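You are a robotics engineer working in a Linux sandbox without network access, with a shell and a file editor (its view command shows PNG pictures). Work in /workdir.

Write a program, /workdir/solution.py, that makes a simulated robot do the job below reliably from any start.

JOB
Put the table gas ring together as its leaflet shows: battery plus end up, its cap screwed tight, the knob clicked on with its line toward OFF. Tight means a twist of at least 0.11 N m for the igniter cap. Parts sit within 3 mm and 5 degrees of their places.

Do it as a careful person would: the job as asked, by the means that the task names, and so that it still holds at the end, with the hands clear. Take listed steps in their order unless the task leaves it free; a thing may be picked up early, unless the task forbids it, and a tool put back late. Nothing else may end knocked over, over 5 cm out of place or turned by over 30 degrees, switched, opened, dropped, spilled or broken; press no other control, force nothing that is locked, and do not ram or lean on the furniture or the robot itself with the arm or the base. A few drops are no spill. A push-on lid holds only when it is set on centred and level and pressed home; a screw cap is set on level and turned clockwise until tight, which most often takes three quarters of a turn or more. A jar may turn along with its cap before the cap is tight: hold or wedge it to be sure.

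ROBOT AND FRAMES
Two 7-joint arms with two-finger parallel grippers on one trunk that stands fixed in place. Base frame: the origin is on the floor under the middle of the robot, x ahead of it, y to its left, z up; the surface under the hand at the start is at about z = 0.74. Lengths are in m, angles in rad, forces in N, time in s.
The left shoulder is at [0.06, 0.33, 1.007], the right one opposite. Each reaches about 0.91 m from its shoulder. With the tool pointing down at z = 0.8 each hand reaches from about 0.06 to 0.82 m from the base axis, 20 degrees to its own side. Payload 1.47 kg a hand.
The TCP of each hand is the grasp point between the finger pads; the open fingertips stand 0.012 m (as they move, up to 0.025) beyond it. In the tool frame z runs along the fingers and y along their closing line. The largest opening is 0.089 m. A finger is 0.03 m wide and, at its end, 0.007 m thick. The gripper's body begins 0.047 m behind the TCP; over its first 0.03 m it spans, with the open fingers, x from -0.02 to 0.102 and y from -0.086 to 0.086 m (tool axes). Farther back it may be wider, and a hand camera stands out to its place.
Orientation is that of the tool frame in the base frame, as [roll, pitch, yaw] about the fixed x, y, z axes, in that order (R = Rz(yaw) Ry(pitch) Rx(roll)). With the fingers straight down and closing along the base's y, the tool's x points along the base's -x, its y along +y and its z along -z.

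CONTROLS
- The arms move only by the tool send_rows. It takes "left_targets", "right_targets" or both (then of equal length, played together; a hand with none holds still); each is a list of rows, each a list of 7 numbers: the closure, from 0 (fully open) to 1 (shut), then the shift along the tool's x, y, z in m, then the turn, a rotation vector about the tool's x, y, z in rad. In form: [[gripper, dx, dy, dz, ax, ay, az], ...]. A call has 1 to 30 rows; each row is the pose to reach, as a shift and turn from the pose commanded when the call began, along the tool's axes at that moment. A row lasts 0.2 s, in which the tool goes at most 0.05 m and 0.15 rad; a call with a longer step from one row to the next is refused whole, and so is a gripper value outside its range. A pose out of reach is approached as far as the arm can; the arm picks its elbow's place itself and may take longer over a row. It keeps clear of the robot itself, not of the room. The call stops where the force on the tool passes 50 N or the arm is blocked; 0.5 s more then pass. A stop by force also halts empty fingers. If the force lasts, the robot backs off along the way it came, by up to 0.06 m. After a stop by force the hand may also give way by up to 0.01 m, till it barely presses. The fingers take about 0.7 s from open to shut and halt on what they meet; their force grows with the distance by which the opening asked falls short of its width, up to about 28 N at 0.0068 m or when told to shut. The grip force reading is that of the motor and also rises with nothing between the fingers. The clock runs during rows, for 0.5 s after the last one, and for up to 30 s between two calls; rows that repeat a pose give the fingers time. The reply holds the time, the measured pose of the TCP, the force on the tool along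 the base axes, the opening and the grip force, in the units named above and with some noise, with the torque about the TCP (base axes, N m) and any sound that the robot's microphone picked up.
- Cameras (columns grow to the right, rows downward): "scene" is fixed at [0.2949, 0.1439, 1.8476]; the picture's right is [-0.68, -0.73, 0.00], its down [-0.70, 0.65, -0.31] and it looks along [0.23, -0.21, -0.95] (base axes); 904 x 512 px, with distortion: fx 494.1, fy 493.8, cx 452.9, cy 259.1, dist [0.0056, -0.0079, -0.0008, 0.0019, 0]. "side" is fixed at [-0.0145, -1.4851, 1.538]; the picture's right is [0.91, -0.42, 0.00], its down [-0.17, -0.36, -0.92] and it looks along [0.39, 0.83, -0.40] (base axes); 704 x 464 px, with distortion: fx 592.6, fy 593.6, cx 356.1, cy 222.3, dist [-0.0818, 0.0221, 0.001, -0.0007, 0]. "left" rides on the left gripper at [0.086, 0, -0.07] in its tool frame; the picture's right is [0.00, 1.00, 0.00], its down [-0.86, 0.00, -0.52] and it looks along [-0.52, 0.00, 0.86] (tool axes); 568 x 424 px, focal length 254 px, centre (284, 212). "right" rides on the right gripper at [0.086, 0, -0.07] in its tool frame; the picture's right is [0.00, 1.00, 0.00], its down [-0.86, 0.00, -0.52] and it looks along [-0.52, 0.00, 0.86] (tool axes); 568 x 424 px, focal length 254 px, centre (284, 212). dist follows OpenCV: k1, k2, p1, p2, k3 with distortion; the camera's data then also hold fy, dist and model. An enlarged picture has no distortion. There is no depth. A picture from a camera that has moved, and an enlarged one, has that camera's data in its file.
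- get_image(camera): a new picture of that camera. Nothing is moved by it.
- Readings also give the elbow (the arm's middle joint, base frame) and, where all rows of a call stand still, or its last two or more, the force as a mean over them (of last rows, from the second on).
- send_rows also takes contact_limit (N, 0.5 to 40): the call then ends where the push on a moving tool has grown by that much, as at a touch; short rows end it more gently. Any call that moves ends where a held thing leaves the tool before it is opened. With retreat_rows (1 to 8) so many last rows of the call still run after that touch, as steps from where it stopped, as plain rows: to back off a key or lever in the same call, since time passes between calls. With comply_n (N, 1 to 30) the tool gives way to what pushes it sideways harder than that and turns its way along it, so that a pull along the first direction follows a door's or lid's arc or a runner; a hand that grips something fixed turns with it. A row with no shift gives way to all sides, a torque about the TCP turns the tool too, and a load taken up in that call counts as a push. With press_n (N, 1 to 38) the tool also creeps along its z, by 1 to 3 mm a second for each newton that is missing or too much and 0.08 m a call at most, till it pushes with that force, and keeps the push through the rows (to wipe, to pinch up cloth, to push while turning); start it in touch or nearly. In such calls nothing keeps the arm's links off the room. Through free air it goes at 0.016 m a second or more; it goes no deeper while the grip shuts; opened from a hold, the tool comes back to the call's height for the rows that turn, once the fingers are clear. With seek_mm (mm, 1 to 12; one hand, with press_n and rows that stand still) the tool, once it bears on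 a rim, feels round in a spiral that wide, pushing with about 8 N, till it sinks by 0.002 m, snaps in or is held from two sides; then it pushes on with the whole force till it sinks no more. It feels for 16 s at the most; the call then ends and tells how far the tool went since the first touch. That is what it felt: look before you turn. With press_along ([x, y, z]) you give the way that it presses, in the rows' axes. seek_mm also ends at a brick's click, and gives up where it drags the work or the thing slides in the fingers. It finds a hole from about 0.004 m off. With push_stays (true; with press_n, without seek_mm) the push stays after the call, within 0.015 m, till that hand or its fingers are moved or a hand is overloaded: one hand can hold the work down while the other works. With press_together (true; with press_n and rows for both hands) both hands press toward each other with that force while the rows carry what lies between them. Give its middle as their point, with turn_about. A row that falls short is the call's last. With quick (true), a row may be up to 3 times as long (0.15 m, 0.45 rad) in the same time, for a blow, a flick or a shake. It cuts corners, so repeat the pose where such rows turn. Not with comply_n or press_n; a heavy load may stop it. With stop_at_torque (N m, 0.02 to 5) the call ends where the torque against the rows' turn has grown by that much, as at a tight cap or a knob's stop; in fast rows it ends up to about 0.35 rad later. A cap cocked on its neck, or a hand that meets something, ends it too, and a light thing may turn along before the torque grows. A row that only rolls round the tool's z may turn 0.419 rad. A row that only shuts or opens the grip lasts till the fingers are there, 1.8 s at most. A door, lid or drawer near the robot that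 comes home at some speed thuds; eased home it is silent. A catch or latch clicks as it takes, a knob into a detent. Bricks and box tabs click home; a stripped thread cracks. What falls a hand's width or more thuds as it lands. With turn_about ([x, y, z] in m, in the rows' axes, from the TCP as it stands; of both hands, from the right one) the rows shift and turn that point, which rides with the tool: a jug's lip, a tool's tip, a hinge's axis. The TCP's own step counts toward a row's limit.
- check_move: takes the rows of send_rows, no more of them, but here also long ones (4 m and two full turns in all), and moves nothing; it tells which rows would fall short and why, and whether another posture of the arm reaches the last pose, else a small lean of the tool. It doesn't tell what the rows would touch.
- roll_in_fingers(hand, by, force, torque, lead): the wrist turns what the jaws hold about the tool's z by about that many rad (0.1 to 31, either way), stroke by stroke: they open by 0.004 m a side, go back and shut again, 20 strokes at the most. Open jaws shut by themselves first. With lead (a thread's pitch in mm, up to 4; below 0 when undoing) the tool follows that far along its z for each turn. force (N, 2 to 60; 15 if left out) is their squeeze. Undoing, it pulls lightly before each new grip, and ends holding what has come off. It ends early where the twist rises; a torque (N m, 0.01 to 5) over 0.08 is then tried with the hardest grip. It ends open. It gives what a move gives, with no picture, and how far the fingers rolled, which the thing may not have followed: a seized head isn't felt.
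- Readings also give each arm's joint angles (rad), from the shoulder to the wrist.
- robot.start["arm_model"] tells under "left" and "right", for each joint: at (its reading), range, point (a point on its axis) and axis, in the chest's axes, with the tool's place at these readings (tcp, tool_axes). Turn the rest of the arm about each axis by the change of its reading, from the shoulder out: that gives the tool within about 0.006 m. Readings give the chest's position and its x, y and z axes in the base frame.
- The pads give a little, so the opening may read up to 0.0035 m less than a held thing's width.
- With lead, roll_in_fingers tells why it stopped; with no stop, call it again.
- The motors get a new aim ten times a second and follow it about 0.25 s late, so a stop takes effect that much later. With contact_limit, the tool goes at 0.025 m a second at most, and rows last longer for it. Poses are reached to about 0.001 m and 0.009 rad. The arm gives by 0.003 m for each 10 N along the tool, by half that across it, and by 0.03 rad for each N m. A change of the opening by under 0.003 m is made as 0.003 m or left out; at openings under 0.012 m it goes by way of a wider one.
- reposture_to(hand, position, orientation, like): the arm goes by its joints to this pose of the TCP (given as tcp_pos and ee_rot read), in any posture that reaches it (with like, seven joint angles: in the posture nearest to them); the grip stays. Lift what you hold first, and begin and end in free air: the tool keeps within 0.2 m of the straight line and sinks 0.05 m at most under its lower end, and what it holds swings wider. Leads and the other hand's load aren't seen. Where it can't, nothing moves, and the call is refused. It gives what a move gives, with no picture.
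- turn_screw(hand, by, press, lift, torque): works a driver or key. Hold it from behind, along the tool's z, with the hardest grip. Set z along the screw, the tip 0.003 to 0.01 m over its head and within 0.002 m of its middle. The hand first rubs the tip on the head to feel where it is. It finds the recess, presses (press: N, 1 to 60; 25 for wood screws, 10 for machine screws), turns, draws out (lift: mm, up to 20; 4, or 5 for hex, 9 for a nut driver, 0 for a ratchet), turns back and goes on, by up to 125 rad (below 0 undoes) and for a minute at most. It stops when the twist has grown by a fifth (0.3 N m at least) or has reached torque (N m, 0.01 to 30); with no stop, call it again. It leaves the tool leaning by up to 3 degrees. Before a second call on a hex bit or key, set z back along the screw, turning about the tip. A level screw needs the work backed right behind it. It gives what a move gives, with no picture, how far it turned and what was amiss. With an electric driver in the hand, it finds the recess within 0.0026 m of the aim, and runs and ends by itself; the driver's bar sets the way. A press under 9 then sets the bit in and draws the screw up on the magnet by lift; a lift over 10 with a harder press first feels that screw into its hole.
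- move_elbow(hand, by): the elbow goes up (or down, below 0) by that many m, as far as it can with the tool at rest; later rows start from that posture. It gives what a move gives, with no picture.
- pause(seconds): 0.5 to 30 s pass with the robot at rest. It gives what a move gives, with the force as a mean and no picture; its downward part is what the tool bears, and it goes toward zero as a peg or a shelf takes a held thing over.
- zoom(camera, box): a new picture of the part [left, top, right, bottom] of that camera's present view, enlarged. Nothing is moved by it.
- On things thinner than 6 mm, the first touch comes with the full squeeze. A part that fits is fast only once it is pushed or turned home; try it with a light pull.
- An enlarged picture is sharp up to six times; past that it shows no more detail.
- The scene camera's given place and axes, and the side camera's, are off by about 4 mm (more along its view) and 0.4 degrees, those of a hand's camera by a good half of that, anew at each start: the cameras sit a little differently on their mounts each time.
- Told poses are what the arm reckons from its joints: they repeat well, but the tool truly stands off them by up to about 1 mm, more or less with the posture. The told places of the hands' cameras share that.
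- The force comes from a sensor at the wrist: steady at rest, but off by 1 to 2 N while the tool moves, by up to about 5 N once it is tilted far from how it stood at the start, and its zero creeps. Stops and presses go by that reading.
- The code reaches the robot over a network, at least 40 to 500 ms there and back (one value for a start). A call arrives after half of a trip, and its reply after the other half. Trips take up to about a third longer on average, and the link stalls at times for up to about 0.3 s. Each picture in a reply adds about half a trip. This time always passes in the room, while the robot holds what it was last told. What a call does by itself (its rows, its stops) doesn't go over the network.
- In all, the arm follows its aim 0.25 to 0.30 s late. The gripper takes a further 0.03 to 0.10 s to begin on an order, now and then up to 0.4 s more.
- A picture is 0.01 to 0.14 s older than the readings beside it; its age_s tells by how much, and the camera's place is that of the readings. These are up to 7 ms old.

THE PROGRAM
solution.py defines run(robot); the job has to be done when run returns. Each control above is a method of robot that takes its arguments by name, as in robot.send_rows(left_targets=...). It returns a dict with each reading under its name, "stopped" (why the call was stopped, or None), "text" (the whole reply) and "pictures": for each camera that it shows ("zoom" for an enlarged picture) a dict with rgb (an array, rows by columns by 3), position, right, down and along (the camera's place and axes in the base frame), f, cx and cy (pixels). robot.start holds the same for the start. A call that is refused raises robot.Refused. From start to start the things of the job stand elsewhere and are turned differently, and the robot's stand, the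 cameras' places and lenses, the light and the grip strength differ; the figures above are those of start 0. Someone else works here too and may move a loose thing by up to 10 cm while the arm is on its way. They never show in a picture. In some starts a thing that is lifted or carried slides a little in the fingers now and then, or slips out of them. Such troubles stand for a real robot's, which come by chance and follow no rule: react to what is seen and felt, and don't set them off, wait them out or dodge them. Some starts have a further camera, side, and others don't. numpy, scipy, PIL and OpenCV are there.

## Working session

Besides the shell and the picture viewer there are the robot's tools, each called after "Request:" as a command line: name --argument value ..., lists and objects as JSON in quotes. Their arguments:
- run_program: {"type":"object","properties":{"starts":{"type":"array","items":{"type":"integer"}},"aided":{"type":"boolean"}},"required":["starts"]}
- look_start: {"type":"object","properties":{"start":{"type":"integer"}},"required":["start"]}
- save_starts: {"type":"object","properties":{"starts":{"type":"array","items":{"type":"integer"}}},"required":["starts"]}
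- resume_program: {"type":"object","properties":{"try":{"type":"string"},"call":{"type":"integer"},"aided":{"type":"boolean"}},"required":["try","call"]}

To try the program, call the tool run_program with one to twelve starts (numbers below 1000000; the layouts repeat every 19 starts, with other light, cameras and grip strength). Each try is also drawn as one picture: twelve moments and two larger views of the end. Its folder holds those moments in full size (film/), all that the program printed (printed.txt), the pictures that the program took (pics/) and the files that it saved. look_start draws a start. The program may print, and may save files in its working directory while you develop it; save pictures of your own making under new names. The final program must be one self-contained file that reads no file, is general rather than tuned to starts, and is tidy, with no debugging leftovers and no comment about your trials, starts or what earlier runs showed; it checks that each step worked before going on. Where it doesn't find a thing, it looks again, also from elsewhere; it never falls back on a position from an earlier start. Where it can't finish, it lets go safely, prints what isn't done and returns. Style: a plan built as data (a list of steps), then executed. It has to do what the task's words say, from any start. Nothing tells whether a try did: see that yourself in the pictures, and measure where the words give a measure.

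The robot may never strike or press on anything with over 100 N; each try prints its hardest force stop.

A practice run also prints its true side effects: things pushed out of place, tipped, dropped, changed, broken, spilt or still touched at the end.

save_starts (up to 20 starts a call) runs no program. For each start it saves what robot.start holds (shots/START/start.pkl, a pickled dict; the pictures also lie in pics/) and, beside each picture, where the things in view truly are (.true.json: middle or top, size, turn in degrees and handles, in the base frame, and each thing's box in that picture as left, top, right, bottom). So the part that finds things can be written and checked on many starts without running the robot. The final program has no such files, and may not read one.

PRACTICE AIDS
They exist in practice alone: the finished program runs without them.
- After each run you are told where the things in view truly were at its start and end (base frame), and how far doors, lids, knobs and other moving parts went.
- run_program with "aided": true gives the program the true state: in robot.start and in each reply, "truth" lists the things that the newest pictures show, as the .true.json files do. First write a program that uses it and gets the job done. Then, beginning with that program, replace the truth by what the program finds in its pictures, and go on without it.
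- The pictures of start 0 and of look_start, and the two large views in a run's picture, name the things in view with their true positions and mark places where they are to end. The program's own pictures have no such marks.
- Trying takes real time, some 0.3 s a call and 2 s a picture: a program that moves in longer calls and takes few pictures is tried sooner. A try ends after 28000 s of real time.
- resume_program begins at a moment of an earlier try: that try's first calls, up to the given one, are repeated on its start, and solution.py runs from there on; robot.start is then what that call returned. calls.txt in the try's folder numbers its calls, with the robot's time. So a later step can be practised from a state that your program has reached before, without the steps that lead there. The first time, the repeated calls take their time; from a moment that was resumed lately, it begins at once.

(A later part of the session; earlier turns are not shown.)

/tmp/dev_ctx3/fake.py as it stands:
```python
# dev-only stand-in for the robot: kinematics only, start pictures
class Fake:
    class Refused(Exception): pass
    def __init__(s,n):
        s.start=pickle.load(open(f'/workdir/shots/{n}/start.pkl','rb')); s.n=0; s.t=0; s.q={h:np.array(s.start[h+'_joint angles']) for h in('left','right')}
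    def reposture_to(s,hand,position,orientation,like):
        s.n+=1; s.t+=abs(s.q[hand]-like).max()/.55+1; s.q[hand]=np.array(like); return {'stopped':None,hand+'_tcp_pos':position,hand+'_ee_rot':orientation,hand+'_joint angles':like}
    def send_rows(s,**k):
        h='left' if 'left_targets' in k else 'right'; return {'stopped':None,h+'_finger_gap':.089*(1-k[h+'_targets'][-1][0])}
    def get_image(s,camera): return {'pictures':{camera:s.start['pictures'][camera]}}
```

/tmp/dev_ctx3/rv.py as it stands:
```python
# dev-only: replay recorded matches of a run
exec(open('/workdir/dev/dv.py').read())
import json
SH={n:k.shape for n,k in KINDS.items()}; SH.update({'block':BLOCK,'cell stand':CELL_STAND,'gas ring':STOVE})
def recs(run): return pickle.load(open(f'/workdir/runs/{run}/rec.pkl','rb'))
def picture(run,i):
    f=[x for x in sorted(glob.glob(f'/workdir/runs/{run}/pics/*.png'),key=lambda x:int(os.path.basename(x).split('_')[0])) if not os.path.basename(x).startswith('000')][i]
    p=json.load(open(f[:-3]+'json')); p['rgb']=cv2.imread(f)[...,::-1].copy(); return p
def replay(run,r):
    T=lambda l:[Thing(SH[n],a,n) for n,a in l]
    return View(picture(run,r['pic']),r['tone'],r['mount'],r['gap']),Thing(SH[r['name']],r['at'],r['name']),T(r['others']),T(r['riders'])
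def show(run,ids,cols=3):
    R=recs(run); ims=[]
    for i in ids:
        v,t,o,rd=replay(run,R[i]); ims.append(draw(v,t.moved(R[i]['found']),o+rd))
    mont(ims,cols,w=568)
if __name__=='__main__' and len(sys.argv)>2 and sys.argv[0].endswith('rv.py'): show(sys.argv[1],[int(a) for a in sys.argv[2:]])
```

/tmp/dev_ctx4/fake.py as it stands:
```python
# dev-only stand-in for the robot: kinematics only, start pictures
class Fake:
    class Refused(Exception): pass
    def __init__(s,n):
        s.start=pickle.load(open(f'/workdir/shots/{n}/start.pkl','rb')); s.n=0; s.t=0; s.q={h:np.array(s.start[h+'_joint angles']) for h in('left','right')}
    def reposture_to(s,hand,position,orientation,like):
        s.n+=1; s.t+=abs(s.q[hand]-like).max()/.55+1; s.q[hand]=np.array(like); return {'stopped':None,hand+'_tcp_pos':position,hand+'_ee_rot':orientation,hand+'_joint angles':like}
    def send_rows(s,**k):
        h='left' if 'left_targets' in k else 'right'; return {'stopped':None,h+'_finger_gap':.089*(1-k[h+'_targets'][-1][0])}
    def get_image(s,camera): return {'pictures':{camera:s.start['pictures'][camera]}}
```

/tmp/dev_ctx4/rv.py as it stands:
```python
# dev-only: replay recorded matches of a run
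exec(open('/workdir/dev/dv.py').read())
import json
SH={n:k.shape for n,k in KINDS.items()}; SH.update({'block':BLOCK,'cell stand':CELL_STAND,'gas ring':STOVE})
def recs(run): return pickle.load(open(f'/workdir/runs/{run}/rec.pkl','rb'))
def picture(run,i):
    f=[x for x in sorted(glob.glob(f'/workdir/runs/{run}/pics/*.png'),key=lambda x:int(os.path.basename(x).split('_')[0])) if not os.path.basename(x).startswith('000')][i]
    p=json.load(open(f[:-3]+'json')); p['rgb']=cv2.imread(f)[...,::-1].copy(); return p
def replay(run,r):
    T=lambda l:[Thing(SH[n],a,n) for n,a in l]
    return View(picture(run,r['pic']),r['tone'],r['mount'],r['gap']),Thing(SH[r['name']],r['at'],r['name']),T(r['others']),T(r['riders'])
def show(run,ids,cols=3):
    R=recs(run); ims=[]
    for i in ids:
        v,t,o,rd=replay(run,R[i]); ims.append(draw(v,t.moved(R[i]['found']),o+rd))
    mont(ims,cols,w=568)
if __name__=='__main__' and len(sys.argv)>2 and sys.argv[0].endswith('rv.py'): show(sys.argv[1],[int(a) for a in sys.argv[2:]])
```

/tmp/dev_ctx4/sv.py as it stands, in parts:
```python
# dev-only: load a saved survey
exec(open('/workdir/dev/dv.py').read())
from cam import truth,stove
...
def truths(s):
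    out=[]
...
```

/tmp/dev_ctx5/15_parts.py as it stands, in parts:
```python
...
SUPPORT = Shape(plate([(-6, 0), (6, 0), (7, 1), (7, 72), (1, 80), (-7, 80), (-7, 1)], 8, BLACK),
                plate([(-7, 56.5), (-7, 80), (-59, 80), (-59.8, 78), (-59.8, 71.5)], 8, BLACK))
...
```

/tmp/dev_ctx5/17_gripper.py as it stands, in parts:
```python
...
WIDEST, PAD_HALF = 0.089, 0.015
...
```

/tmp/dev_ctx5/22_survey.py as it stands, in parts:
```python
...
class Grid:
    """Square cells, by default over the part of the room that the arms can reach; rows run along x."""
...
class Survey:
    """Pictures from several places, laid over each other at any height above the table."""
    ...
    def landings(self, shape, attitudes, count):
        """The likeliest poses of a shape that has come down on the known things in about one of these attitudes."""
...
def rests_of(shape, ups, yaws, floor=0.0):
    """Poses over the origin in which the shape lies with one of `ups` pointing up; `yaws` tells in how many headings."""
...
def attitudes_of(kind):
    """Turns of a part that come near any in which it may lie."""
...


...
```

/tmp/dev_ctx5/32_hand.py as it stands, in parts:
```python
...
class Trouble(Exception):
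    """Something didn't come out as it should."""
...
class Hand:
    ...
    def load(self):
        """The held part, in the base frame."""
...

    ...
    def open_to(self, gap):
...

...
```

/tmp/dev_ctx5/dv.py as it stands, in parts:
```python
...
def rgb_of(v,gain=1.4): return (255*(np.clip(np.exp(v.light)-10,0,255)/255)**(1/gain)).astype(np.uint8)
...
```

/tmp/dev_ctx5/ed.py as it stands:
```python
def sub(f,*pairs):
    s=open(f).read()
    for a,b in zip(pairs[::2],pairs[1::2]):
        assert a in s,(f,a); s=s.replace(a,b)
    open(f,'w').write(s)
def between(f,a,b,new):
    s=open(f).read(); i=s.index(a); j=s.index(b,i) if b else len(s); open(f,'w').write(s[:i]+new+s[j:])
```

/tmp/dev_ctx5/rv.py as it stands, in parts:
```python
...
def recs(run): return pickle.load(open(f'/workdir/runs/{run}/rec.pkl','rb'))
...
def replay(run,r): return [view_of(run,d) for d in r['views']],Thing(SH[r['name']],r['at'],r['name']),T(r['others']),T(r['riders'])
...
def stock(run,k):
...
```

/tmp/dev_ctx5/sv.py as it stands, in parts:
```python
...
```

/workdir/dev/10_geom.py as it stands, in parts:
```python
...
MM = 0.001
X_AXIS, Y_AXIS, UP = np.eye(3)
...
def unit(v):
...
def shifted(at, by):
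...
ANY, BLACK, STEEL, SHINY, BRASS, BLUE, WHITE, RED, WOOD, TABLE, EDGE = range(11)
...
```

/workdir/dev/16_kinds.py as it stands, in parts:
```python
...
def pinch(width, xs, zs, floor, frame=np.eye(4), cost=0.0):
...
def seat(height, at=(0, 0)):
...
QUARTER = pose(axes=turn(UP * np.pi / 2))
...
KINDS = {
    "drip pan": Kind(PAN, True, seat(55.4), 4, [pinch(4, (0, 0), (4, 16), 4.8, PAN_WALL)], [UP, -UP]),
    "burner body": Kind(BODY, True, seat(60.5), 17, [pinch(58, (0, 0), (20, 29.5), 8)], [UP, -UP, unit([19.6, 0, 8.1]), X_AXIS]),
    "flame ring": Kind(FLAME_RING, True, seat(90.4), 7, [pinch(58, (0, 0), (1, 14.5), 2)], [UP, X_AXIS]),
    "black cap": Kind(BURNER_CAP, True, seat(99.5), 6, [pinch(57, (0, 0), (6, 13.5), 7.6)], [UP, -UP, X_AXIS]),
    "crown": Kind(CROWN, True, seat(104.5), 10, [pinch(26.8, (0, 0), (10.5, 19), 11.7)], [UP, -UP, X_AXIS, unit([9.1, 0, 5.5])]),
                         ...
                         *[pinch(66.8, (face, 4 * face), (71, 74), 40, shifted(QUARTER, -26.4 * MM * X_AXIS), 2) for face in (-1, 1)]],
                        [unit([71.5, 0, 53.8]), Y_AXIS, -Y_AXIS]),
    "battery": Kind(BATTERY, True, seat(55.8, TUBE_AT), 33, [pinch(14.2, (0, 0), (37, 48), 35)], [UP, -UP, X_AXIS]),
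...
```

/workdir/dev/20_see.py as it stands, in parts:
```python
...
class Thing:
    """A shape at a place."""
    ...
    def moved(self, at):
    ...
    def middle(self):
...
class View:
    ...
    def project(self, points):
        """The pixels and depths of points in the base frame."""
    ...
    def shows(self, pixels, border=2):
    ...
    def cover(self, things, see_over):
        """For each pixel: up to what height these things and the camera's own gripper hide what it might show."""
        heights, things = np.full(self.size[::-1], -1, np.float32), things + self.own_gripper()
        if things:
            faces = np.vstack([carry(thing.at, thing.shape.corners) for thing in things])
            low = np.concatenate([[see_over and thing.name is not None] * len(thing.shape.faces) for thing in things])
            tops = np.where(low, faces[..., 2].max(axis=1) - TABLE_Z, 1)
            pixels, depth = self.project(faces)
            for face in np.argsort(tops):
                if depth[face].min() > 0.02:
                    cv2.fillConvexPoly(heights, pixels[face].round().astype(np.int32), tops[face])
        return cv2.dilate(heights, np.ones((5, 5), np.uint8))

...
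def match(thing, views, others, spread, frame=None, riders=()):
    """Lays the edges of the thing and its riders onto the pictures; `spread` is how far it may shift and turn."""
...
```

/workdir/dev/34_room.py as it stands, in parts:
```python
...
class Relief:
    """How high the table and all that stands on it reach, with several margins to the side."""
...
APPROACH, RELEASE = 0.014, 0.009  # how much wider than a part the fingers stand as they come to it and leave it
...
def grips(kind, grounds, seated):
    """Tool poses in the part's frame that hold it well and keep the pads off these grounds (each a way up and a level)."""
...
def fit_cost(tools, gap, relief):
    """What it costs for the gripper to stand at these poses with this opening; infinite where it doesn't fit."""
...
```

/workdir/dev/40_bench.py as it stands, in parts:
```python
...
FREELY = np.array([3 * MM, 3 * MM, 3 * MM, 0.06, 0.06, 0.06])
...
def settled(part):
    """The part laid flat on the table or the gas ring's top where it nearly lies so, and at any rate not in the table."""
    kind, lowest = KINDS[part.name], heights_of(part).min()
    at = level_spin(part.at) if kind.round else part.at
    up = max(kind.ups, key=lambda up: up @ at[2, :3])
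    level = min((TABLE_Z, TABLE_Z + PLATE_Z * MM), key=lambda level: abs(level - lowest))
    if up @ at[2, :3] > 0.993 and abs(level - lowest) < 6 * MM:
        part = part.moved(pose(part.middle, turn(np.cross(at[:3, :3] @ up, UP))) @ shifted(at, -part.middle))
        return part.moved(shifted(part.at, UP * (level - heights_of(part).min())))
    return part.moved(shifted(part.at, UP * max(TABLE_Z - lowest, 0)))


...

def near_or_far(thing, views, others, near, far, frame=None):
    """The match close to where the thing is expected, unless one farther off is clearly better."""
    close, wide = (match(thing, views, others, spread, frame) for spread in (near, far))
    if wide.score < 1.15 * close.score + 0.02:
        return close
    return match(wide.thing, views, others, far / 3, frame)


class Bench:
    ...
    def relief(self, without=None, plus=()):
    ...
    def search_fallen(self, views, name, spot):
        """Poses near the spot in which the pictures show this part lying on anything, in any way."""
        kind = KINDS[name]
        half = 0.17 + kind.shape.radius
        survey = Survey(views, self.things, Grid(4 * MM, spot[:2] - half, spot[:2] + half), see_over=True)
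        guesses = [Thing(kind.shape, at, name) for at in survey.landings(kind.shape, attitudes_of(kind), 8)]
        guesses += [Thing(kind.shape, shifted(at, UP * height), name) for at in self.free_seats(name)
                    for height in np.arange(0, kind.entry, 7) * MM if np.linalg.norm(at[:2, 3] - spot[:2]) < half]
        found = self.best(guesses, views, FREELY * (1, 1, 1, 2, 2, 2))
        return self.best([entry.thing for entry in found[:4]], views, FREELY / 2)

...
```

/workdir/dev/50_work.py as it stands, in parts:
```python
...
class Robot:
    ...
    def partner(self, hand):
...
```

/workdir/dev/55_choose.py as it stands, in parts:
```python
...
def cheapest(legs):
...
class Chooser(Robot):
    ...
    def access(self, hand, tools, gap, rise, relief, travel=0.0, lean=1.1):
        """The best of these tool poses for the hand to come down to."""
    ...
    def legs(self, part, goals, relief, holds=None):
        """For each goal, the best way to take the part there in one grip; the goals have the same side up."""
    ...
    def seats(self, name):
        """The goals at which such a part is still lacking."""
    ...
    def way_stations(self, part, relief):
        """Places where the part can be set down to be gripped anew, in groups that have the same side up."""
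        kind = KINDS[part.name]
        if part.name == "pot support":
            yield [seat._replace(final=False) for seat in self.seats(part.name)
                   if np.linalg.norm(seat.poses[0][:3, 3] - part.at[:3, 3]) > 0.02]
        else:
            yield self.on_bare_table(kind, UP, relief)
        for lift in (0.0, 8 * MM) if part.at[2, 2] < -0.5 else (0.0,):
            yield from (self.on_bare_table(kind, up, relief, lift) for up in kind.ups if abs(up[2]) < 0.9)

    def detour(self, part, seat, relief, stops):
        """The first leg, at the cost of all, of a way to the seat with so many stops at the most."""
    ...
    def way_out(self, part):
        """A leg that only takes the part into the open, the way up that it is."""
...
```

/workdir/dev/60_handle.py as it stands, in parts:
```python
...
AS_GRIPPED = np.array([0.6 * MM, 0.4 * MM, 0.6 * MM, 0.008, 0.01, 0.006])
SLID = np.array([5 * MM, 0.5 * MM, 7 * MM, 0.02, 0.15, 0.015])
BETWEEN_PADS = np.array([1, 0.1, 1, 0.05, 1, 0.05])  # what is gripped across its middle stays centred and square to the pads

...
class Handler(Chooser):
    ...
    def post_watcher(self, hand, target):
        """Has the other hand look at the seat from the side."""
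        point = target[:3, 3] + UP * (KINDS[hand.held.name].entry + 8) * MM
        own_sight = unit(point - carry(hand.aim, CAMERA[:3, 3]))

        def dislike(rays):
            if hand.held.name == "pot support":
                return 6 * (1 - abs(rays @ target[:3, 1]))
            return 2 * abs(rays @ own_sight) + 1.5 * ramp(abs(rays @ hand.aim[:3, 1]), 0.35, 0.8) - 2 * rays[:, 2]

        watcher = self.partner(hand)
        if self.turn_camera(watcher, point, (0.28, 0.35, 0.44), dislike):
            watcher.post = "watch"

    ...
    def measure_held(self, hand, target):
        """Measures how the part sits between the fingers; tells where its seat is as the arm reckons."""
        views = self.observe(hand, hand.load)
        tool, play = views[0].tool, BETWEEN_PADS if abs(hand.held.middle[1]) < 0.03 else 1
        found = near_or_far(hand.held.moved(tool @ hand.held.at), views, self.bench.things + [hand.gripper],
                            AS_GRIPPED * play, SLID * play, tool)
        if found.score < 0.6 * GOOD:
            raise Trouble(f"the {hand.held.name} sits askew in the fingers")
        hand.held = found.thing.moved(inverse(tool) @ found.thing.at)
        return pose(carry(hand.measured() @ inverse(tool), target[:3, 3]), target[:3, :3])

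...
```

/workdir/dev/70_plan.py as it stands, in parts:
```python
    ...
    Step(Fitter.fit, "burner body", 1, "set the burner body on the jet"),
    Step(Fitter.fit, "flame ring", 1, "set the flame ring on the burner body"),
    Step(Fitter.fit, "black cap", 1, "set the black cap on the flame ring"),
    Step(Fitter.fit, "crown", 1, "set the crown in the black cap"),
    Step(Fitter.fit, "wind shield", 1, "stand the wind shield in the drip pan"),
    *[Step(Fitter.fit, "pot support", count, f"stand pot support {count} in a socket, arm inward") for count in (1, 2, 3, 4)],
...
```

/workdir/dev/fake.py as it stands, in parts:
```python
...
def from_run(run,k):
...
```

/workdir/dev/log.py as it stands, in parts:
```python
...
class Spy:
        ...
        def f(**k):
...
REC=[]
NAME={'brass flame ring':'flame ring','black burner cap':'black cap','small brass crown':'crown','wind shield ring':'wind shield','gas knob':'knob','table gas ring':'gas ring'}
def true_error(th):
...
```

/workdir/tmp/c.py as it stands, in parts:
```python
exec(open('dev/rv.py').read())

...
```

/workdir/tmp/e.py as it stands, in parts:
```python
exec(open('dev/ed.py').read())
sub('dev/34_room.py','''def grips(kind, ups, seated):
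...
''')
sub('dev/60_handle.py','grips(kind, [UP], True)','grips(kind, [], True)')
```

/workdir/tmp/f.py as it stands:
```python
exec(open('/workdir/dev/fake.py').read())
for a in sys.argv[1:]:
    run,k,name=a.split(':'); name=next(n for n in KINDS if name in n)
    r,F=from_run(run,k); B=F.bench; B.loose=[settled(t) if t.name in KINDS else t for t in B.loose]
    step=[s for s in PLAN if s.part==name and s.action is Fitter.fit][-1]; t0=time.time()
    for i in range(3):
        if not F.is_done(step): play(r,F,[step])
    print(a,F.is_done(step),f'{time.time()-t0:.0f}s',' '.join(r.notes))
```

View /workdir/tmp/m.png

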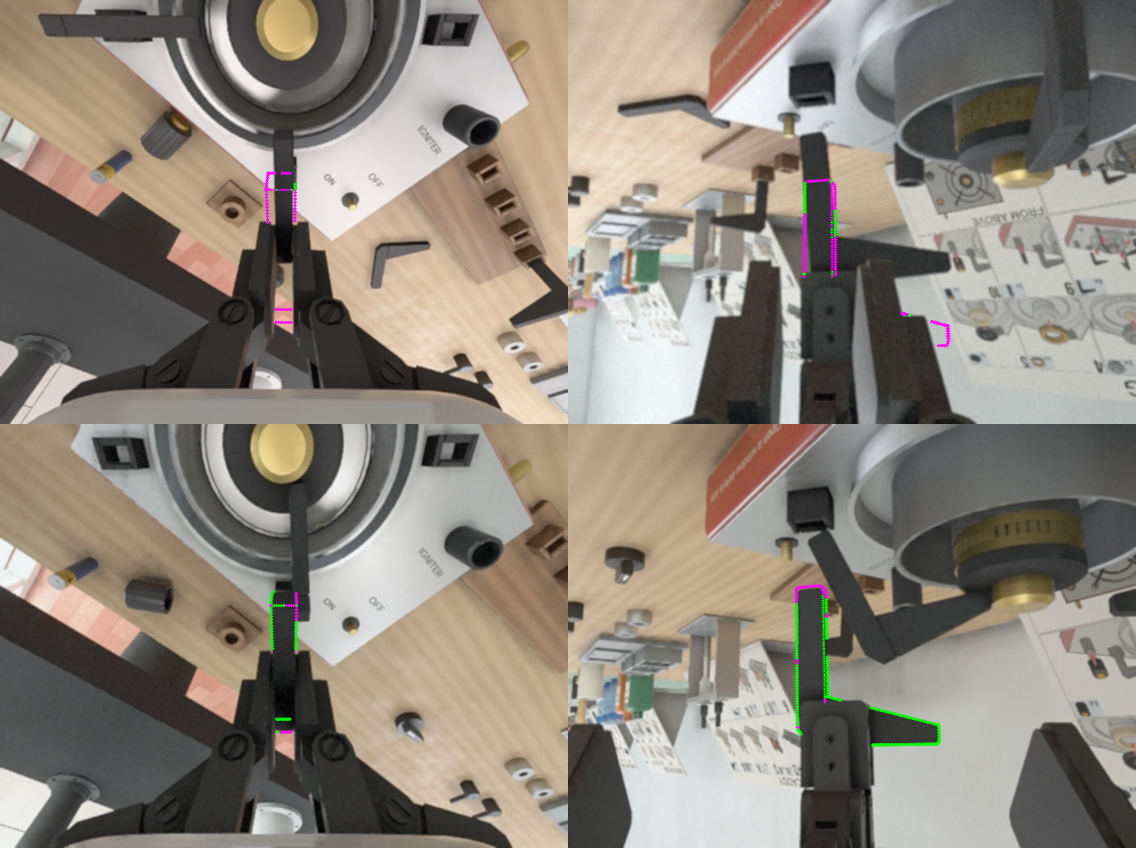

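```bash
cd /workdir && python3 - <<'E'
exec(open('dev/ed.py').read())
sub('dev/40_bench.py','''def near_or_far(thing, views, others, near, far, frame=None):
    """The match close to where the thing is expected, unless one farther off is clearly better."""
    close, wide = (match(thing, views, others, spread, frame) for spread in (near, far))
''','''def near_or_far(thing, views, others, near, far, frame=None, sags=(0,)):
    """The match close to where the thing is expected, unless one farther off, or lower by one of `sags`, is clearly better."""
    close = match(thing, views, others, near, frame)
    wide = max((match(thing.moved(shifted(thing.at, -sag * UP)), views, others, far, frame) for sag in sags),
               key=lambda found: found.score)
''')
sub('dev/60_handle.py','AS_GRIPPED * play, SLID * play, tool)','AS_GRIPPED * play, SLID * play, tool, SAGS)',
'BETWEEN_PADS =','SAGS = (0, 8 * MM, 16 * MM)\nBETWEEN_PADS =',
'''        watcher = self.partner(hand)
        if self.turn_camera''','''        watcher = self.partner(hand)
        watcher.open_to(WIDEST)
        if self.turn_camera''')
E
cat > tmp/g.py <<'E'
exec(open('dev/rv.py').read())
NAME={'brass flame ring':'flame ring','black burner cap':'black cap','small brass crown':'crown','wind shield ring':'wind shield','gas knob':'knob'}
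for run in sys.argv[1:]:
    R=recs(run); out=[]
    for i,r in enumerate(R):
        if r['frame'] is None or r['name']=='gas ring' or r['spread'][0]!=AS_GRIPPED[0]: continue
        vs,t,o,rd=replay(run,r); play=r['spread']/AS_GRIPPED
        c=min((np.array(x['centre']) for x in r['truth'] if NAME.get(x['name'],x['name'])==t.name),key=lambda c:np.linalg.norm(c-t.middle),default=t.middle)
        a,b=(near_or_far(t,vs,o,r['spread'],SLID*play,r['frame'],s) for s in ((0,),SAGS))
        ea,eb=((f.thing.middle-c)*1000 for f in (a,b))
        if abs(ea-eb).max()>.7 or abs(eb).max()>3.5: out.append(f'{i}:{t.name[:6]} {a.score:.2f}{ea.round().astype(int)}->{b.score:.2f}{eb.round().astype(int)}')
    print(run,*out)
E
tmp/par.sh tmp/g.py "023_start93 023_start88 019_start39" "023_start94 023_start91 019_start44"
```

```text
023_start93 153:pot su 0.21[ 0  1 30]->0.65[0 1 0]
023_start88
019_start39
023_start94 181:pot su 0.64[-1  0 -5]->0.64[-1  0 -5]
023_start91
019_start44
```

```bash
cd /workdir && cat dev/lying.py; cat > tmp/h.py <<'E'
exec(open('/workdir/dev/fake.py').read())
r,F=from_run('023_start86',11); B=F.bench; p=next(t for t in B.loose if t.name=='pot support'); print(p.at.round(2)); rel=B.relief(p); seat=F.seats(p.name)[0]; print(seat.poses[0][:3,3])
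kind=KINDS[p.name]
for st in F.way_stations(p,rel):
    if not st: continue
    L=F.legs(p,st,rel); print('up',st[0].poses[0][2,:3].round(2),len(st),'reach',np.round([l.cost for l in L],1)); print('  on',np.round([F.legs(p.moved(g.poses[0]),[seat],rel)[0].cost for g in st],1))
up=kind.ups[0]; at=rests_of(SUPPORT,[up],[1])[0]; grounds=[(at[2,:3],-at[2,3]),(UP,-.055)]
for g in grips(kind,grounds,True):
    T=seat.poses@g.tool; print(g.width,round(g.cost,1),'tilt table',np.degrees(np.arccos(-(at@g.tool)[2,2])).round(),'y',(at@g.tool)[2,1].round(2),'seat',np.degrees(np.arccos(-T[0,2,2])).round(),T[0,2,1].round(2),fit_cost(T,g.width+RELEASE,rel),[round(F.access(h,T,g.width+RELEASE,.053,rel).cost,1) for h in F.hands]) if -(at@g.tool)[2,2]>.4 and -T[0,2,2]>.4 else 0
E
python3 tmp/h.py
```

```text
# dev-only: can a part that has fallen at a random place be brought to its seat? (kinematics only)
exec(open('/workdir/dev/fake.py').read())
def prepared(n,name,count):
    r,F=setup(n); B=F.bench
    for step in PLAN:
        if step.action is not Fitter.fit: continue
        p=next(t for t in B.loose if t.name==step.part); B.loose.remove(p)
        if step.part==name and step.count==count: return r,F,p,step
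        B.fitted.append(p.moved(max(B.free_seats(step.part),key=lambda at:at[0,3]+.3*abs(at[1,3])+rng.normal()*.05)))
for a in sys.argv[1:]:
    name,k,N=a.split(':'); name=next(x for x in KINDS if name in x); up=KINDS[name].ups[int(k)] if k!='f' else -UP
    rng=np.random.default_rng(1); ok=0
    for i in range(int(N)):
        n=int(rng.integers(19)); r,F,p,step=prepared(n,name,4 if 'supp' in name else 1); B=F.bench; rel=B.relief()
        while True:
            u=rng.uniform(); xy=p.middle[:2]*u+(1-u)*B.stove.middle[:2]+rng.normal(0,.06,2)
            at=shifted(pose(axes=turn(UP*rng.uniform(0,6.3)))@rests_of(p.shape,[up],[1])[0],np.r_[xy,TABLE_Z])
            pts=carry(at,skin(p.shape,.004)); h=rel.maps[2][rel.GRID.index(pts)]
            if h.max()-h.min()<.002 and xy[0]>B.front+.03 and h.max()<.8: break
        if i%2 and h.min()<.745:
            raw=np.maximum(B.clutter,rel.GRID.heights(B.things)); raw=cv2.morphologyEx(raw,cv2.MORPH_CLOSE,np.ones((3,3))); d=np.r_[unit(B.stove.middle[:2]-xy+rng.normal(0,.05,2))*.001,0]
            for k in range(250):
                if raw[rel.GRID.index(pts+d*k)].max()>0: at=shifted(at,d*(k-1)); xy=at[:2,3]; break
        B.loose.append(p.moved(shifted(at,UP*(h.min()-TABLE_Z)))); t0=time.time(); [play(r,F,[step]) for _ in range(3) if not F.is_done(step)]; good=F.is_done(step); ok+=good
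        print(a,n,'ok' if good else 'FAIL',((xy-B.stove.at[:2,3])*1000).round(),round(h.min()-TABLE_Z,3),f'{time.time()-t0:.0f}s',' '.join(r.notes),flush=True) if not good or '-v' in os.environ.get('V','') else None
    print(a,name,ok,'/',N,flush=True)
[[ 0.48  0.   -0.88  0.53]
 [-0.88 -0.   -0.48 -0.17]
 [-0.    1.    0.    0.74]
 [ 0.    0.    0.    1.  ]]
[0.602 0.018 0.795]
up [0. 0. 1.] 1 reach [inf]
  on [0.3]
up [0.8 0.  0.6] 16 reach [inf inf inf inf inf inf inf inf inf inf inf inf inf inf inf inf]
  on [2.2 3.1 1.8 1.8 1.8 2.6 3.3 1.7 2.8 1.9 inf 3.1 2.4 inf inf inf]
up [0. 1. 0.] 16 reach [2.3 2.3 2.3 2.3 2.2 2.3 2.2 2.2 2.7 2.7 2.6 3.  3.7 3.4 2.9 2.8]
  on [inf inf inf inf inf inf inf inf inf inf inf inf inf inf inf inf]
up [ 0. -1.  0.] 16 reach [inf inf inf inf inf inf inf inf inf inf inf inf inf inf inf inf]
  on [inf inf 6.3 9.3 7.9 7.6 8.4 inf inf inf 9.  inf inf inf inf inf]
0.008 0.3 tilt table 53.0 y 0.0 seat 0.0 0.0 [0.] [np.float64(0.2), np.float64(0.0)]
0.008 0.3 tilt table 53.0 y 0.0 seat 0.0 0.0 [0.] [np.float64(0.0), np.float64(0.0)]
0.008 0.2 tilt table 38.0 y 0.0 seat 15.0 0.0 [0.] [np.float64(0.8), np.float64(0.3)]
0.008 0.2 tilt table 38.0 y 0.0 seat 15.0 -0.0 [0.3] [np.float64(0.6), np.float64(0.6)]
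0.008 0.2 tilt table 23.0 y 0.0 seat 30.0 0.0 [inf] [inf, inf]
0.008 0.2 tilt table 23.0 y 0.0 seat 30.0 -0.0 [inf] [inf, inf]
0.008 0.2 tilt table 8.0 y 0.0 seat 45.0 0.0 [inf] [inf, inf]
0.008 0.2 tilt table 8.0 y 0.0 seat 45.0 -0.0 [inf] [inf, inf]
0.008 0.1 tilt table 7.0 y 0.0 seat 60.0 0.0 [inf] [inf, inf]
0.008 0.1 tilt table 7.0 y -0.0 seat 60.0 -0.0 [inf] [inf, inf]
```

```bash
cd /workdir && python3 - <<'E'
exec(open('dev/ed.py').read())
between('dev/55_choose.py','    def detour(self','    def way_out(self','''    def detour(self, part, seats, relief, stops):
        """The first leg, at the cost of all, of a way to one of these seats with so many stops at the most."""
        best = cheapest(self.legs(part, seats, relief))
        if stops == 0 or best.cost < np.inf:
            return best
        for stations in self.way_stations(part, relief):
            for leg in sorted(self.legs(part, stations, relief), key=lambda leg: leg.cost):
                if leg.cost + 3 * (stops - 1) < best.cost:
                    cost = leg.cost + self.detour(part.moved(leg.goal.poses[0]), seats, relief, stops - 1).cost
                    best = cheapest([best, leg._replace(cost=cost)])
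            if best.cost < np.inf:
                break
        return best

    def choose(self, name):
        """The next leg for a part of this name: for a fallen pot support first, else to the seat that is hardest to reach."""
        parts, seats = [thing for thing in self.bench.loose if thing.name == name], self.seats(name)
        if not parts:
            raise Trouble(f"the {name} is not in sight")
        reliefs = {part: self.bench.relief(part) for part in parts}
        leg = cheapest(self.detour(part, seats, reliefs[part], 1) for part in parts if len(parts) > 1 and part.at[2, 2] < 0.9)
        if leg.cost < np.inf:
            return leg
        options = zip(*(self.legs(part, seats, reliefs[part]) for part in parts))
        seat, leg = max(zip(seats, map(cheapest, options)), key=lambda pair: pair[1].cost)
        for stops in (1, 2):
            if leg.cost == np.inf:
                leg = cheapest(self.detour(part, [seat], reliefs[part], stops) for part in parts)
        return leg

''')
E
grep -n "def way_out" -B3 dev/55_choose.py | head; cat dev/ed.py dev/tr.py
```

```text
113-                leg = cheapest(self.detour(part, [seat], reliefs[part], stops) for part in parts)
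114-        return leg
115-
116:    def way_out(self, part):
def sub(f,*pairs):
    s=open(f).read()
    for a,b in zip(pairs[::2],pairs[1::2]):
        assert a in s,(f,a); s=s.replace(a,b)
    open(f,'w').write(s)
def between(f,a,b,new):
    s=open(f).read(); i=s.index(a); j=s.index(b,i) if b else len(s); open(f,'w').write(s[:i]+new+s[j:])
# dev-only: truth entries -> poses of my shapes
def truth_pose(t):
    n=t['name']; c=np.array(t['centre']); yaw=np.radians(t.get('yaw',0)); Rz=lambda a:turn(UP*a)
    up={'drip pan':PAN,'burner body':BODY,'brass flame ring':FLAME_RING,'black burner cap':BURNER_CAP,'small brass crown':CROWN,'wind shield ring':SHIELD,'battery':BATTERY}
    z=t['foot_top_z'][0] if 'foot_top_z' in t else .74
    if n in up: return up[n],pose([c[0],c[1],z])
    if n=='gas knob': return KNOB,pose([c[0],c[1],z],Rz(yaw+np.pi/2))
    if n=='table gas ring': return STOVE,pose([c[0]-.011,c[1]+.03,.74])
    if n=='wooden cell stand': return CELL_STAND,pose([c[0],c[1],.74],Rz(yaw+np.pi/2))
    if n=='wooden drying block': return BLOCK,pose([c[0],c[1],.74],Rz(yaw+np.pi/2))
    if n=='igniter cap':
        R=Rz(yaw-np.pi/2)@turn(Y_AXIS*np.pi/2); return IGNITER_CAP,pose(c-R@[0,0,.0203],R)
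    if n=='pot support':
        R=Rz(yaw)@turn(-Y_AXIS*np.radians(t['tilt'])); return SUPPORT,pose(c-R@SUPPORT.middle,R)
    return None,None
```

```bash
cd /workdir && python3 - <<'E'
exec(open('dev/ed.py').read())
sub('dev/16_kinds.py','[unit([71.5, 0, 53.8]), Y_AXIS, -Y_AXIS]),','[unit([71.5, 0, 53.8]), Y_AXIS, -Y_AXIS, -UP]),')
sub('dev/55_choose.py','for up in kind.ups if abs(up[2]) < 0.9)','for up in kind.ups\n                        if abs(up[2]) < 0.9 or part.name == "pot support")')
E
(time python3 tmp/f.py 023_start86:11:supp 023_start86:8:supp) 2>&1 | grep -v "^$\|user\|sys" & V=-v timeout 500 python3 dev/lying.py supp:1:6 supp:2:6; wait
```

```text
supp:1:6 8 ok [ -18. -381.] 0.0 6s supp*:r9.9/0 supp:r7.7/60
supp:1:6 9 ok [ -59. -241.] 0.0 6s supp*:r9.4/0 supp:l7.0/60
supp:1:6 10 ok [   7. -307.] 0.0 1s supp:r8.9/45
supp:1:6 11 FAIL [ -86. -184.] 0.0 6s none !!pot support: no hand gets at the pot support none !!pot support: no hand gets at the pot support none !!pot support: no hand gets at the pot support
supp:1:6 17 ok [ -81. -239.] 0.0 1s supp:r6.9/60
supp:1:6 10 ok [  33. -163.] 0.0 1s supp:r7.0/45
supp:1:6 pot support 5 / 6
supp:2:6 8 ok [ -18. -381.] 0.0 1s supp:l7.3/45
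supp:2:6 9 ok [ -50. -162.] 0.0 7s supp*:r9.9/0 supp:l7.2/59
supp:2:6 10 ok [   7. -307.] 0.0 1s supp:l8.3/44
supp:2:6 11 ok [  -7. -169.] 0.0 8s none !!pot support: the pot support had to be taken into the open first supp*:l9.3/0 (high 1.01) supp:l6.4/60
supp:2:6 17 ok [  26. -450.] 0.0 5s supp*:r12.4/0 supp:l9.4/45
supp:2:6 10 ok [  11. -255.] 0.0 9s none !!pot support: the pot support had to be taken into the open first supp*:l8.9/0 supp:r6.9/44
supp:2:6 pot support 6 / 6
023_start86:11:supp False 304s none !!pot support: the pot support had to be taken into the open first none !!pot support: the pot support had to be taken into the open first none !!pot support: the pot support had to be taken into the open first
023_start86:8:supp False 206s none !!pot support: the pot support had to be taken into the open first none !!pot support: the pot support had to be taken into the open first none !!pot support: the pot support had to be taken into the open first
real	8m35.675s
```

```bash
cd /workdir && cat > tmp/h.py <<'E'
exec(open('/workdir/dev/fake.py').read())
r,F=from_run('023_start86',11); B=F.bench; p=next(t for t in B.loose if t.name=='pot support'); rel=B.relief(p); seat=F.seats(p.name)[0]
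kind=KINDS[p.name]
S=[st for st in F.way_stations(p,rel)]
L=F.legs(p,S[4],rel); print('to upside down',np.round([l.cost for l in L],1))
g=S[4][int(np.argmin([l.cost for l in L]))]; q=p.moved(g.poses[0])
for st in S[1:4]: print(st[0].poses[0][2,:3].round(1),np.round([l.cost for l in F.legs(q,st,rel)],1))
for up,to in ((Y_AXIS,-UP),(-UP,-Y_AXIS)):
  at,at2=(rests_of(SUPPORT,[u],[1])[0] for u in (up,to)); grounds=[(a[2,:3],-a[2,3]) for a in (at,at2)]
  for g in grips(kind,grounds,False)[::2]:
    t=[int(np.degrees(np.arccos(-(a@g.tool)[2,2].clip(-1,1)))) for a in (at,at2)]
    if max(t)<64: print(up,g.width,round(g.cost,1),t,[fit_cost((shifted(a,(.45,-.1,.74))@g.tool)[None],g.width+RELEASE,Relief(B.clutter*0,[],(.2,.9,.5))) for a in (at,at2)])
E
python3 tmp/h.py
```

```text
to upside down [inf inf inf inf inf inf inf inf inf inf inf inf inf inf inf inf]
[0.8 0.  0.6] [inf inf inf inf inf inf inf inf inf inf inf inf inf inf inf inf]
[0. 1. 0.] [inf inf inf inf inf inf inf inf inf inf inf inf inf inf inf inf]
[ 0. -1.  0.] [inf inf inf inf inf inf inf inf inf inf inf inf inf inf inf inf]
```

```bash
cd /workdir && python3 - <<'E'
exec(open('dev/ed.py').read())
between('dev/16_kinds.py','                        [pinch(8, (-24','                        [unit([71.5','''                        [pinch(8, (-24, 0), (65, 78), 25),
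                         *[pinch(66.8, (face, 4 * face), (71, 74), 40, shifted(QUARTER, -26.4 * MM * X_AXIS), 2) for face in (-1, 1)],
                         *[pinch(14, (face, 4 * face), (35, 38), 25, QUARTER, 2) for face in (-1, 1)]],
''')
E
python3 tmp/h.py | cut -c1-150 & (time timeout 400 python3 tmp/f.py 023_start86:11:supp) 2>&1 | grep -v "^$\|user\|sys"; wait
```

```text
to upside down [inf 6.5 6.9 6.5 6.  6.  inf inf inf inf inf inf inf inf inf inf]
[0.8 0.  0.6] [inf inf inf inf inf inf inf inf inf inf inf inf inf inf inf inf]
[0. 1. 0.] [inf inf 6.7 6.6 5.9 5.9 5.9 7.  inf inf inf 6.1 inf inf inf inf]
[ 0. -1.  0.] [inf inf inf inf inf inf inf inf inf inf inf inf inf inf inf inf]
[0. 1. 0.] 0.014 2.9 [29, 60] [array([0.]), array([inf])]
[0. 1. 0.] 0.014 3.0 [45, 45] [array([0.]), array([0.])]
[0. 1. 0.] 0.014 2.9 [60, 29] [array([0.]), array([0.])]
[-0. -0. -1.] 0.014 2.9 [29, 60] [array([0.]), array([inf])]
[-0. -0. -1.] 0.014 3.0 [45, 45] [array([0.]), array([inf])]
[-0. -0. -1.] 0.014 2.9 [60, 30] [array([0.]), array([0.])]
023_start86:11:supp True 312s supp*:r18.8/30 supp*:r12.4/60 supp:l6.2/60
real	5m15.891s
```

```bash
cd /workdir && cat > tmp/h.py <<'E'
exec(open('dev/rv.py').read())
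a=sys.argv[1]; run,k=a.split(':'); B,views,d=stock(run,k); close=[v for v in views if v.mount is not None]
B.loose=[t for t in B.loose if t.name!='pot support' or t.at[2,2]>.9 and t.middle[2]<.8]
P=np.array(eval(sys.argv[2])); spot=d['spot']; print(len(close),spot,[(t['centre'],t.get('tilt'),t.get('yaw')) for t in d['truth'] if t['name']=='pot support' and np.linalg.norm(t['centre']-P)<.02])
kind=KINDS['pot support']; half=.17+kind.shape.radius
t0=time.time(); S=Survey(close,B.things,Grid(4*MM,spot[:2]-half,spot[:2]+half),see_over=True); L=S.landings(SUPPORT,attitudes_of(kind),24)
print(f'{time.time()-t0:.0f}s')
for i,at in enumerate(L):
    t=Thing(SUPPORT,at,'pot support'); e=B.best([t],close,FREELY*(1,1,1,2,2,2))[0]
    print(f"{i}:{(t.middle*1000).round().astype(int).tolist()} t{np.degrees(np.arccos(at[2,2])):.0f} {e.score:.2f}",end='; ')
ims=[]
for v in close:
    p,z=v.project(P)
    if v.shows(p,20):
        h=int(v.f/z*.075); x,y=p
        ims.append(cv2.resize(cv2.getRectSubPix(np.ascontiguousarray(rgb_of(v)),(2*h,2*h),(float(x),float(y))),(200,200),interpolation=cv2.INTER_CUBIC))
ims=ims[-6:]; cv2.imwrite(f'tmp/k{sys.argv[3]}.png',np.hstack(ims+[ims[0]*0]*(6-len(ims)))[...,::-1]); print()
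E
python3 tmp/h.py 023_start86:2 "[.494,.044,.841]" 0 > tmp/o0 & python3 tmp/h.py 023_start76:5 "[.645,-.024,.817]" 1 > tmp/o1; wait; cat tmp/o0 tmp/o1; python3 -c "
import cv2,numpy as np
cv2.imwrite('tmp/m.png',np.vstack([cv2.imread(f'tmp/k{i}.png') for i in range(2)]))"
```

```text
16 [0.472 0.022 0.982] [([0.494, 0.044, 0.841], 25, -132.0)]
30s
0:[534, 97, 859] t81 0.19; 1:[442, 45, 815] t86 0.17; 2:[538, 65, 836] t97 0.20; 3:[534, 41, 841] t54 0.19; 4:[534, 93, 856] t83 0.19; 5:[510, 97, 845] t93 0.21; 6:[486, 121, 819] t92 0.16; 7:[518, 37, 849] t55 0.20; 8:[534, 45, 845] t73 0.20; 9:[558, 45, 842] t108 0.16; 10:[498, 145, 833] t87 0.18; 11:[498, 37, 836] t21 0.63; 12:[538, 97, 859] t83 0.20; 13:[482, 173, 818] t86 0.16; 14:[518, 77, 846] t84 0.20; 15:[478, 53, 851] t162 0.24; 16:[482, 81, 840] t65 0.21; 17:[518, 57, 862] t131 0.18; 18:[490, 61, 840] t52 0.20; 19:[494, 61, 839] t63 0.18; 20:[606, -23, 816] t76 0.17; 21:[586, -11, 828] t99 0.12; 22:[502, 33, 830] t81 0.25; 23:[498, 33, 824] t60 0.20; 
16 [ 0.648 -0.015  0.969] [([0.645, -0.024, 0.817], 43, 95.0)]
30s
0:[658, 0, 838] t49 0.24; 1:[634, -4, 877] t111 0.26; 2:[666, 16, 845] t52 0.22; 3:[738, -60, 781] t178 0.11; 4:[622, 16, 853] t35 0.27; 5:[634, -28, 826] t27 0.24; 6:[738, -56, 778] t99 0.12; 7:[622, -44, 868] t150 0.37; 8:[626, 44, 862] t99 0.24; 9:[642, 4, 846] t75 0.26; 10:[638, -8, 845] t125 0.25; 11:[618, 20, 848] t111 0.29; 12:[638, -20, 851] t127 0.25; 13:[626, 16, 884] t93 0.24; 14:[642, 20, 847] t27 0.22; 15:[626, -40, 857] t111 0.27; 16:[630, -60, 855] t165 0.21; 17:[614, -8, 846] t68 0.26; 18:[654, -20, 829] t97 0.21; 19:[638, -16, 866] t142 0.24; 20:[626, 36, 877] t110 0.21; 21:[638, 24, 844] t14 0.21; 22:[570, 136, 814] t69 0.12; 23:[738, -76, 779] t101 0.13; 
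```

View /workdir/tmp/m.png

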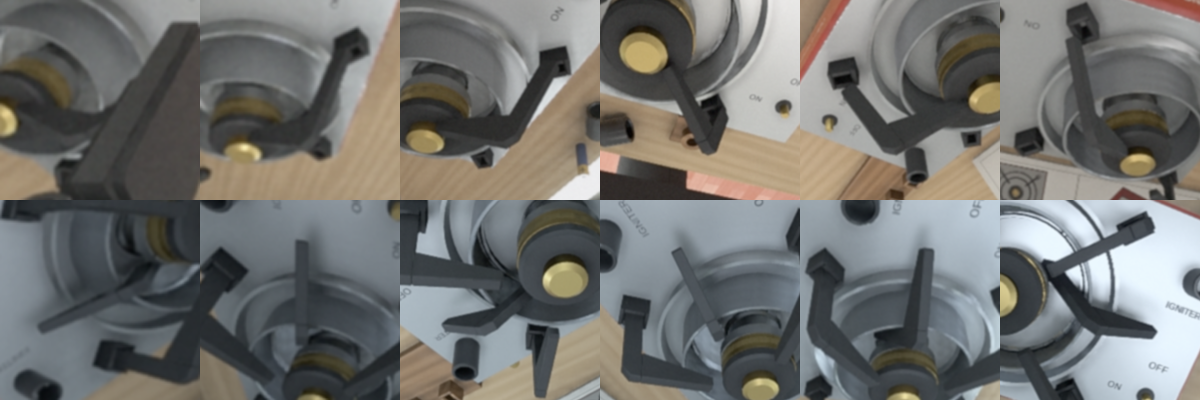

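```bash
cd /workdir && python3 - <<'E'
exec(open('dev/ed.py').read())
sub('dev/20_see.py','''            low = np.concatenate([[see_over and thing.name is not None] * len(thing.shape.faces) for thing in things])
''','''            low = np.concatenate([(thing.shape.paint != BLACK) & (thing.name is not None) for thing in things]) & see_over
''')
E
python3 tmp/h.py 023_start86:2 "[.494,.044,.841]" 0 > tmp/o0 & python3 tmp/h.py 023_start76:5 "[.645,-.024,.817]" 1 > tmp/o1; wait; cat tmp/o0 tmp/o1
```

```text
16 [0.472 0.022 0.982] [([0.494, 0.044, 0.841], 25, -132.0)]
28s
0:[542, 49, 830] t82 0.17; 1:[498, 37, 839] t26 0.64; 2:[514, 81, 843] t88 0.22; 3:[522, 45, 862] t152 0.23; 4:[478, 57, 857] t154 0.22; 5:[518, 73, 840] t83 0.23; 6:[490, 37, 836] t7 0.23; 7:[486, 77, 866] t101 0.23; 8:[518, 65, 865] t138 0.20; 9:[522, 41, 844] t42 0.18; 10:[522, 45, 838] t56 0.16; 11:[530, 105, 862] t87 0.21; 12:[486, 69, 854] t137 0.17; 13:[538, 73, 835] t90 0.23; 14:[490, -79, 774] t90 0.08; 15:[546, 53, 849] t137 0.20; 16:[514, 41, 858] t130 0.16; 17:[546, 49, 852] t95 0.23; 18:[534, 45, 869] t96 0.20; 19:[510, 45, 860] t118 0.19; 20:[502, 125, 862] t141 0.11; 21:[542, 69, 838] t86 0.20; 22:[546, 73, 867] t86 0.17; 23:[470, 33, 817] t36 0.00; 
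16 [ 0.648 -0.015  0.969] [([0.645, -0.024, 0.817], 43, 95.0)]
29s
0:[634, -4, 877] t112 0.26; 1:[738, -60, 781] t178 0.11; 2:[634, -28, 826] t27 0.24; 3:[622, 20, 839] t26 0.27; 4:[622, -48, 864] t145 0.36; 5:[650, -16, 844] t121 0.24; 6:[666, 4, 831] t64 0.22; 7:[738, -56, 778] t99 0.12; 8:[654, -4, 847] t55 0.23; 9:[638, -8, 845] t125 0.25; 10:[622, 4, 854] t92 0.23; 11:[642, 20, 847] t27 0.22; 12:[654, 16, 847] t70 0.19; 13:[646, -40, 821] t35 0.27; 14:[594, 28, 849] t132 0.22; 15:[622, 12, 846] t12 0.24; 16:[626, -40, 857] t111 0.27; 17:[658, 4, 850] t67 0.23; 18:[630, -52, 864] t153 0.26; 19:[634, -28, 860] t124 0.21; 20:[674, 20, 844] t70 0.17; 21:[738, -76, 779] t101 0.13; 22:[626, 8, 868] t135 0.23; 23:[638, -16, 866] t142 0.24; 
```

```bash
cd /workdir && sed -i 's/attitudes_of(kind), 8)/attitudes_of(kind), 16)/' dev/40_bench.py && grep -B8 -A3 "fingers missed" runs/023_start88/log.txt | cut -c1-170; grep STOCK runs/023_start88/log.txt | grep -o "drip pa[^;]*" ; grep -i -m5 "moved\|someone" runs/023_start88/printed.txt runs/023_start88/calls.txt | cut -c1-200; ls runs/023_start88 runs/023_start88/film
```

```text
[89]   #35 repo r [ 339.9 -450.3 1130.5] F [ 0.3 -0.2  0.3] g 88.7  
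[91]   #36 repo l [497.9 334.  999.4] F [0.3 0.4 0.2] g 88.7  
[93]   #37 repo l [616.  317.3 869.2] F [0.  0.1 0. ] g 88.7  
[95]   #38 send l [615.5 316.5 869.3] F [0.2 0.3 0.1] g 17.7  
[95]      see0x1 drip pan 0.82 215 moved [-1.1 -0.1 -0.1 -0.   0.  -0. ] ERR [-0.5 -0.4  0.4] tilt 0/0.0
[97]   #40 send l [614.9 315.7 869.2] F [ 0.4  0.1 -0.4] g 17.7  
[102]   #41 send l [615.5 316.1 771.2] F [0.8 0.  0.8] g 17.7 {'contact_limit': 5.0} stopped in row 7 (left hand): TOUCH; the commanded pose now lies on the row's line, a
[103]   #42 send l [615.3 316.2 771.1] F [0.4 0.2 0. ] g 0.0  
[103] TROUBLE the fingers missed the drip pan
[104]   #43 send l [615.4 316.2 771.2] F [0.4 0.3 0. ] g 10.0  
[106]   #44 send l [615.2 315.5 821.2] F [ 0.   0.  -0.2] g 10.0  
[108]   #45 repo l [537.9 326.4 935.2] F [0.4 0.2 0.1] g 10.0  
drip pa [565, 379, 749] 1.00
drip pa [623, 342, 749] 1.00
runs/023_start88:
bench1.pkl
bench2.pkl
bench3.pkl
calls.txt
film
film.png
log.txt
pics
printed.txt
rec.pkl
solution.py
start.pkl
stock1.pkl
stock2.pkl
stock3.pkl

runs/023_start88/film:
00_0s.png
01_23s.png
02_89s.png
03_115s.png
04_145s.png
05_226s.png
06_281s.png
07_396s.png
08_492s.png
09_609s.png
10_847s.png
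11_934s.png
```

```bash
cd /workdir && cat > tmp/e.py <<'E'
import pickle,numpy as np,glob,sys
N=['drip pan','burner body','brass flame ring','black burner cap','small brass crown','wind shield ring']
for d in sorted(sum((glob.glob(f'/workdir/runs/{p}*') for p in sys.argv[1:]),[])):
    try: R=pickle.load(open(d+'/rec.pkl','rb'))
    except Exception: continue
    last={}
    for r in R:
        for t in r['truth'] or []: last[t['name']]=t
    if 'table gas ring' not in last: continue
    S=np.array(last['table gas ring']['centre'][:2])+(-.011,.03)
    print(d[-11:],*[f"{((np.array(last[n]['centre'][:2])-S)*1000).round(1).tolist()}t{last[n].get('tilt')}".replace(' ','') for n in N],'knob',last['gas knob']['yaw'])
print(last['wind shield ring'])
E
python3 tmp/e.py 019 022 023
```

```text
019_start39 [0.0,0.0]t0 [0.0,1.0]t0 [0.0,0.0]t0 [0.0,1.0]t0 [0.0,1.0]t0 [0.0,0.0]t0 knob -90.0
019_start41 [0.0,-1.0]t0 [0.0,0.0]t0 [0.0,0.0]t0 [0.0,0.0]t0 [0.0,0.0]t0 [0.0,-1.0]t0 knob -90.0
019_start43 [-1.0,-1.0]t0 [0.0,0.0]t0 [0.0,0.0]t0 [0.0,0.0]t0 [0.0,0.0]t0 [1.0,-1.0]t0 knob -90.0
019_start44 [0.0,0.0]t0 [0.0,0.0]t0 [0.0,0.0]t0 [0.0,1.0]t0 [0.0,0.0]t0 [-1.0,0.0]t0 knob -90.0
019_start45 [-1.0,0.0]t0 [0.0,0.0]t0 [0.0,0.0]t0 [0.0,0.0]t0 [0.0,1.0]t0 [0.0,1.0]t0 knob -90.0
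019_start46 [-1.0,0.0]t0 [0.0,0.0]t0 [1.0,0.0]t0 [1.0,0.0]t0 [0.0,1.0]t0 [0.0,-1.0]t0 knob -90.0
019_start47 [0.0,0.0]t0 [0.0,1.0]t0 [1.0,1.0]t0 [1.0,1.0]t0 [1.0,0.0]t0 [1.0,0.0]t0 knob -91.0
022_start57 [0.0,-1.0]t0 [0.0,0.0]t0 [0.0,0.0]t0 [0.0,0.0]t0 [0.0,0.0]t0 [0.0,0.0]t0 knob -164.0
022_start67 [1.0,0.0]t0 [0.0,0.0]t0 [1.0,0.0]t0 [0.0,0.0]t0 [0.0,0.0]t0 [0.0,0.0]t0 knob 1.0
022_start69 [-1.0,0.0]t0 [0.0,0.0]t0 [1.0,0.0]t0 [0.0,1.0]t0 [0.0,1.0]t0 [0.0,0.0]t0 knob 30.0
022_start70 [-1.0,0.0]t0 [0.0,0.0]t0 [0.0,0.0]t0 [0.0,1.0]t0 [1.0,0.0]t0 [0.0,0.0]t0 knob -124.0
023_start76 [-1.0,0.0]t0 [0.0,1.0]t0 [0.0,0.0]t0 [0.0,1.0]t0 [0.0,1.0]t0 [-1.0,0.0]t0 knob -164.0
023_start86 [1.0,-1.0]t0 [0.0,0.0]t0 [1.0,1.0]t0 [1.0,1.0]t0 [1.0,2.0]t0 [1.0,0.0]t0 knob 1.0
023_start88 [1.0,0.0]t0 [0.0,0.0]t0 [0.0,0.0]t0 [0.0,0.0]t0 [0.0,0.0]t0 [0.0,-1.0]t0 knob -90.0
023_start89 [1.0,0.0]t0 [0.0,0.0]t0 [0.0,1.0]t0 [0.0,0.0]t0 [0.0,0.0]t0 [0.0,0.0]t0 knob -89.0
023_start91 [1.0,-1.0]t0 [0.0,0.0]t0 [0.0,0.0]t0 [0.0,0.0]t0 [0.0,0.0]t0 [1.0,0.0]t0 knob -89.0
023_start93 [1.0,-1.0]t0 [0.0,0.0]t0 [0.0,0.0]t0 [0.0,1.0]t0 [0.0,0.0]t0 [1.0,0.0]t0 knob -89.0
023_start94 [1.0,0.0]t0 [0.0,0.0]t0 [0.0,0.0]t0 [0.0,0.0]t0 [-1.0,0.0]t0 [1.0,0.0]t0 knob -90.0
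{'name': 'wind shield ring', 'centre': [0.581, 0.14, 0.819], 'size': [0.116, 0.116, 0.04], 'yaw': -144.0, 'tilt': 0, 'foot_top_z': [0.799, 0.839]}
```

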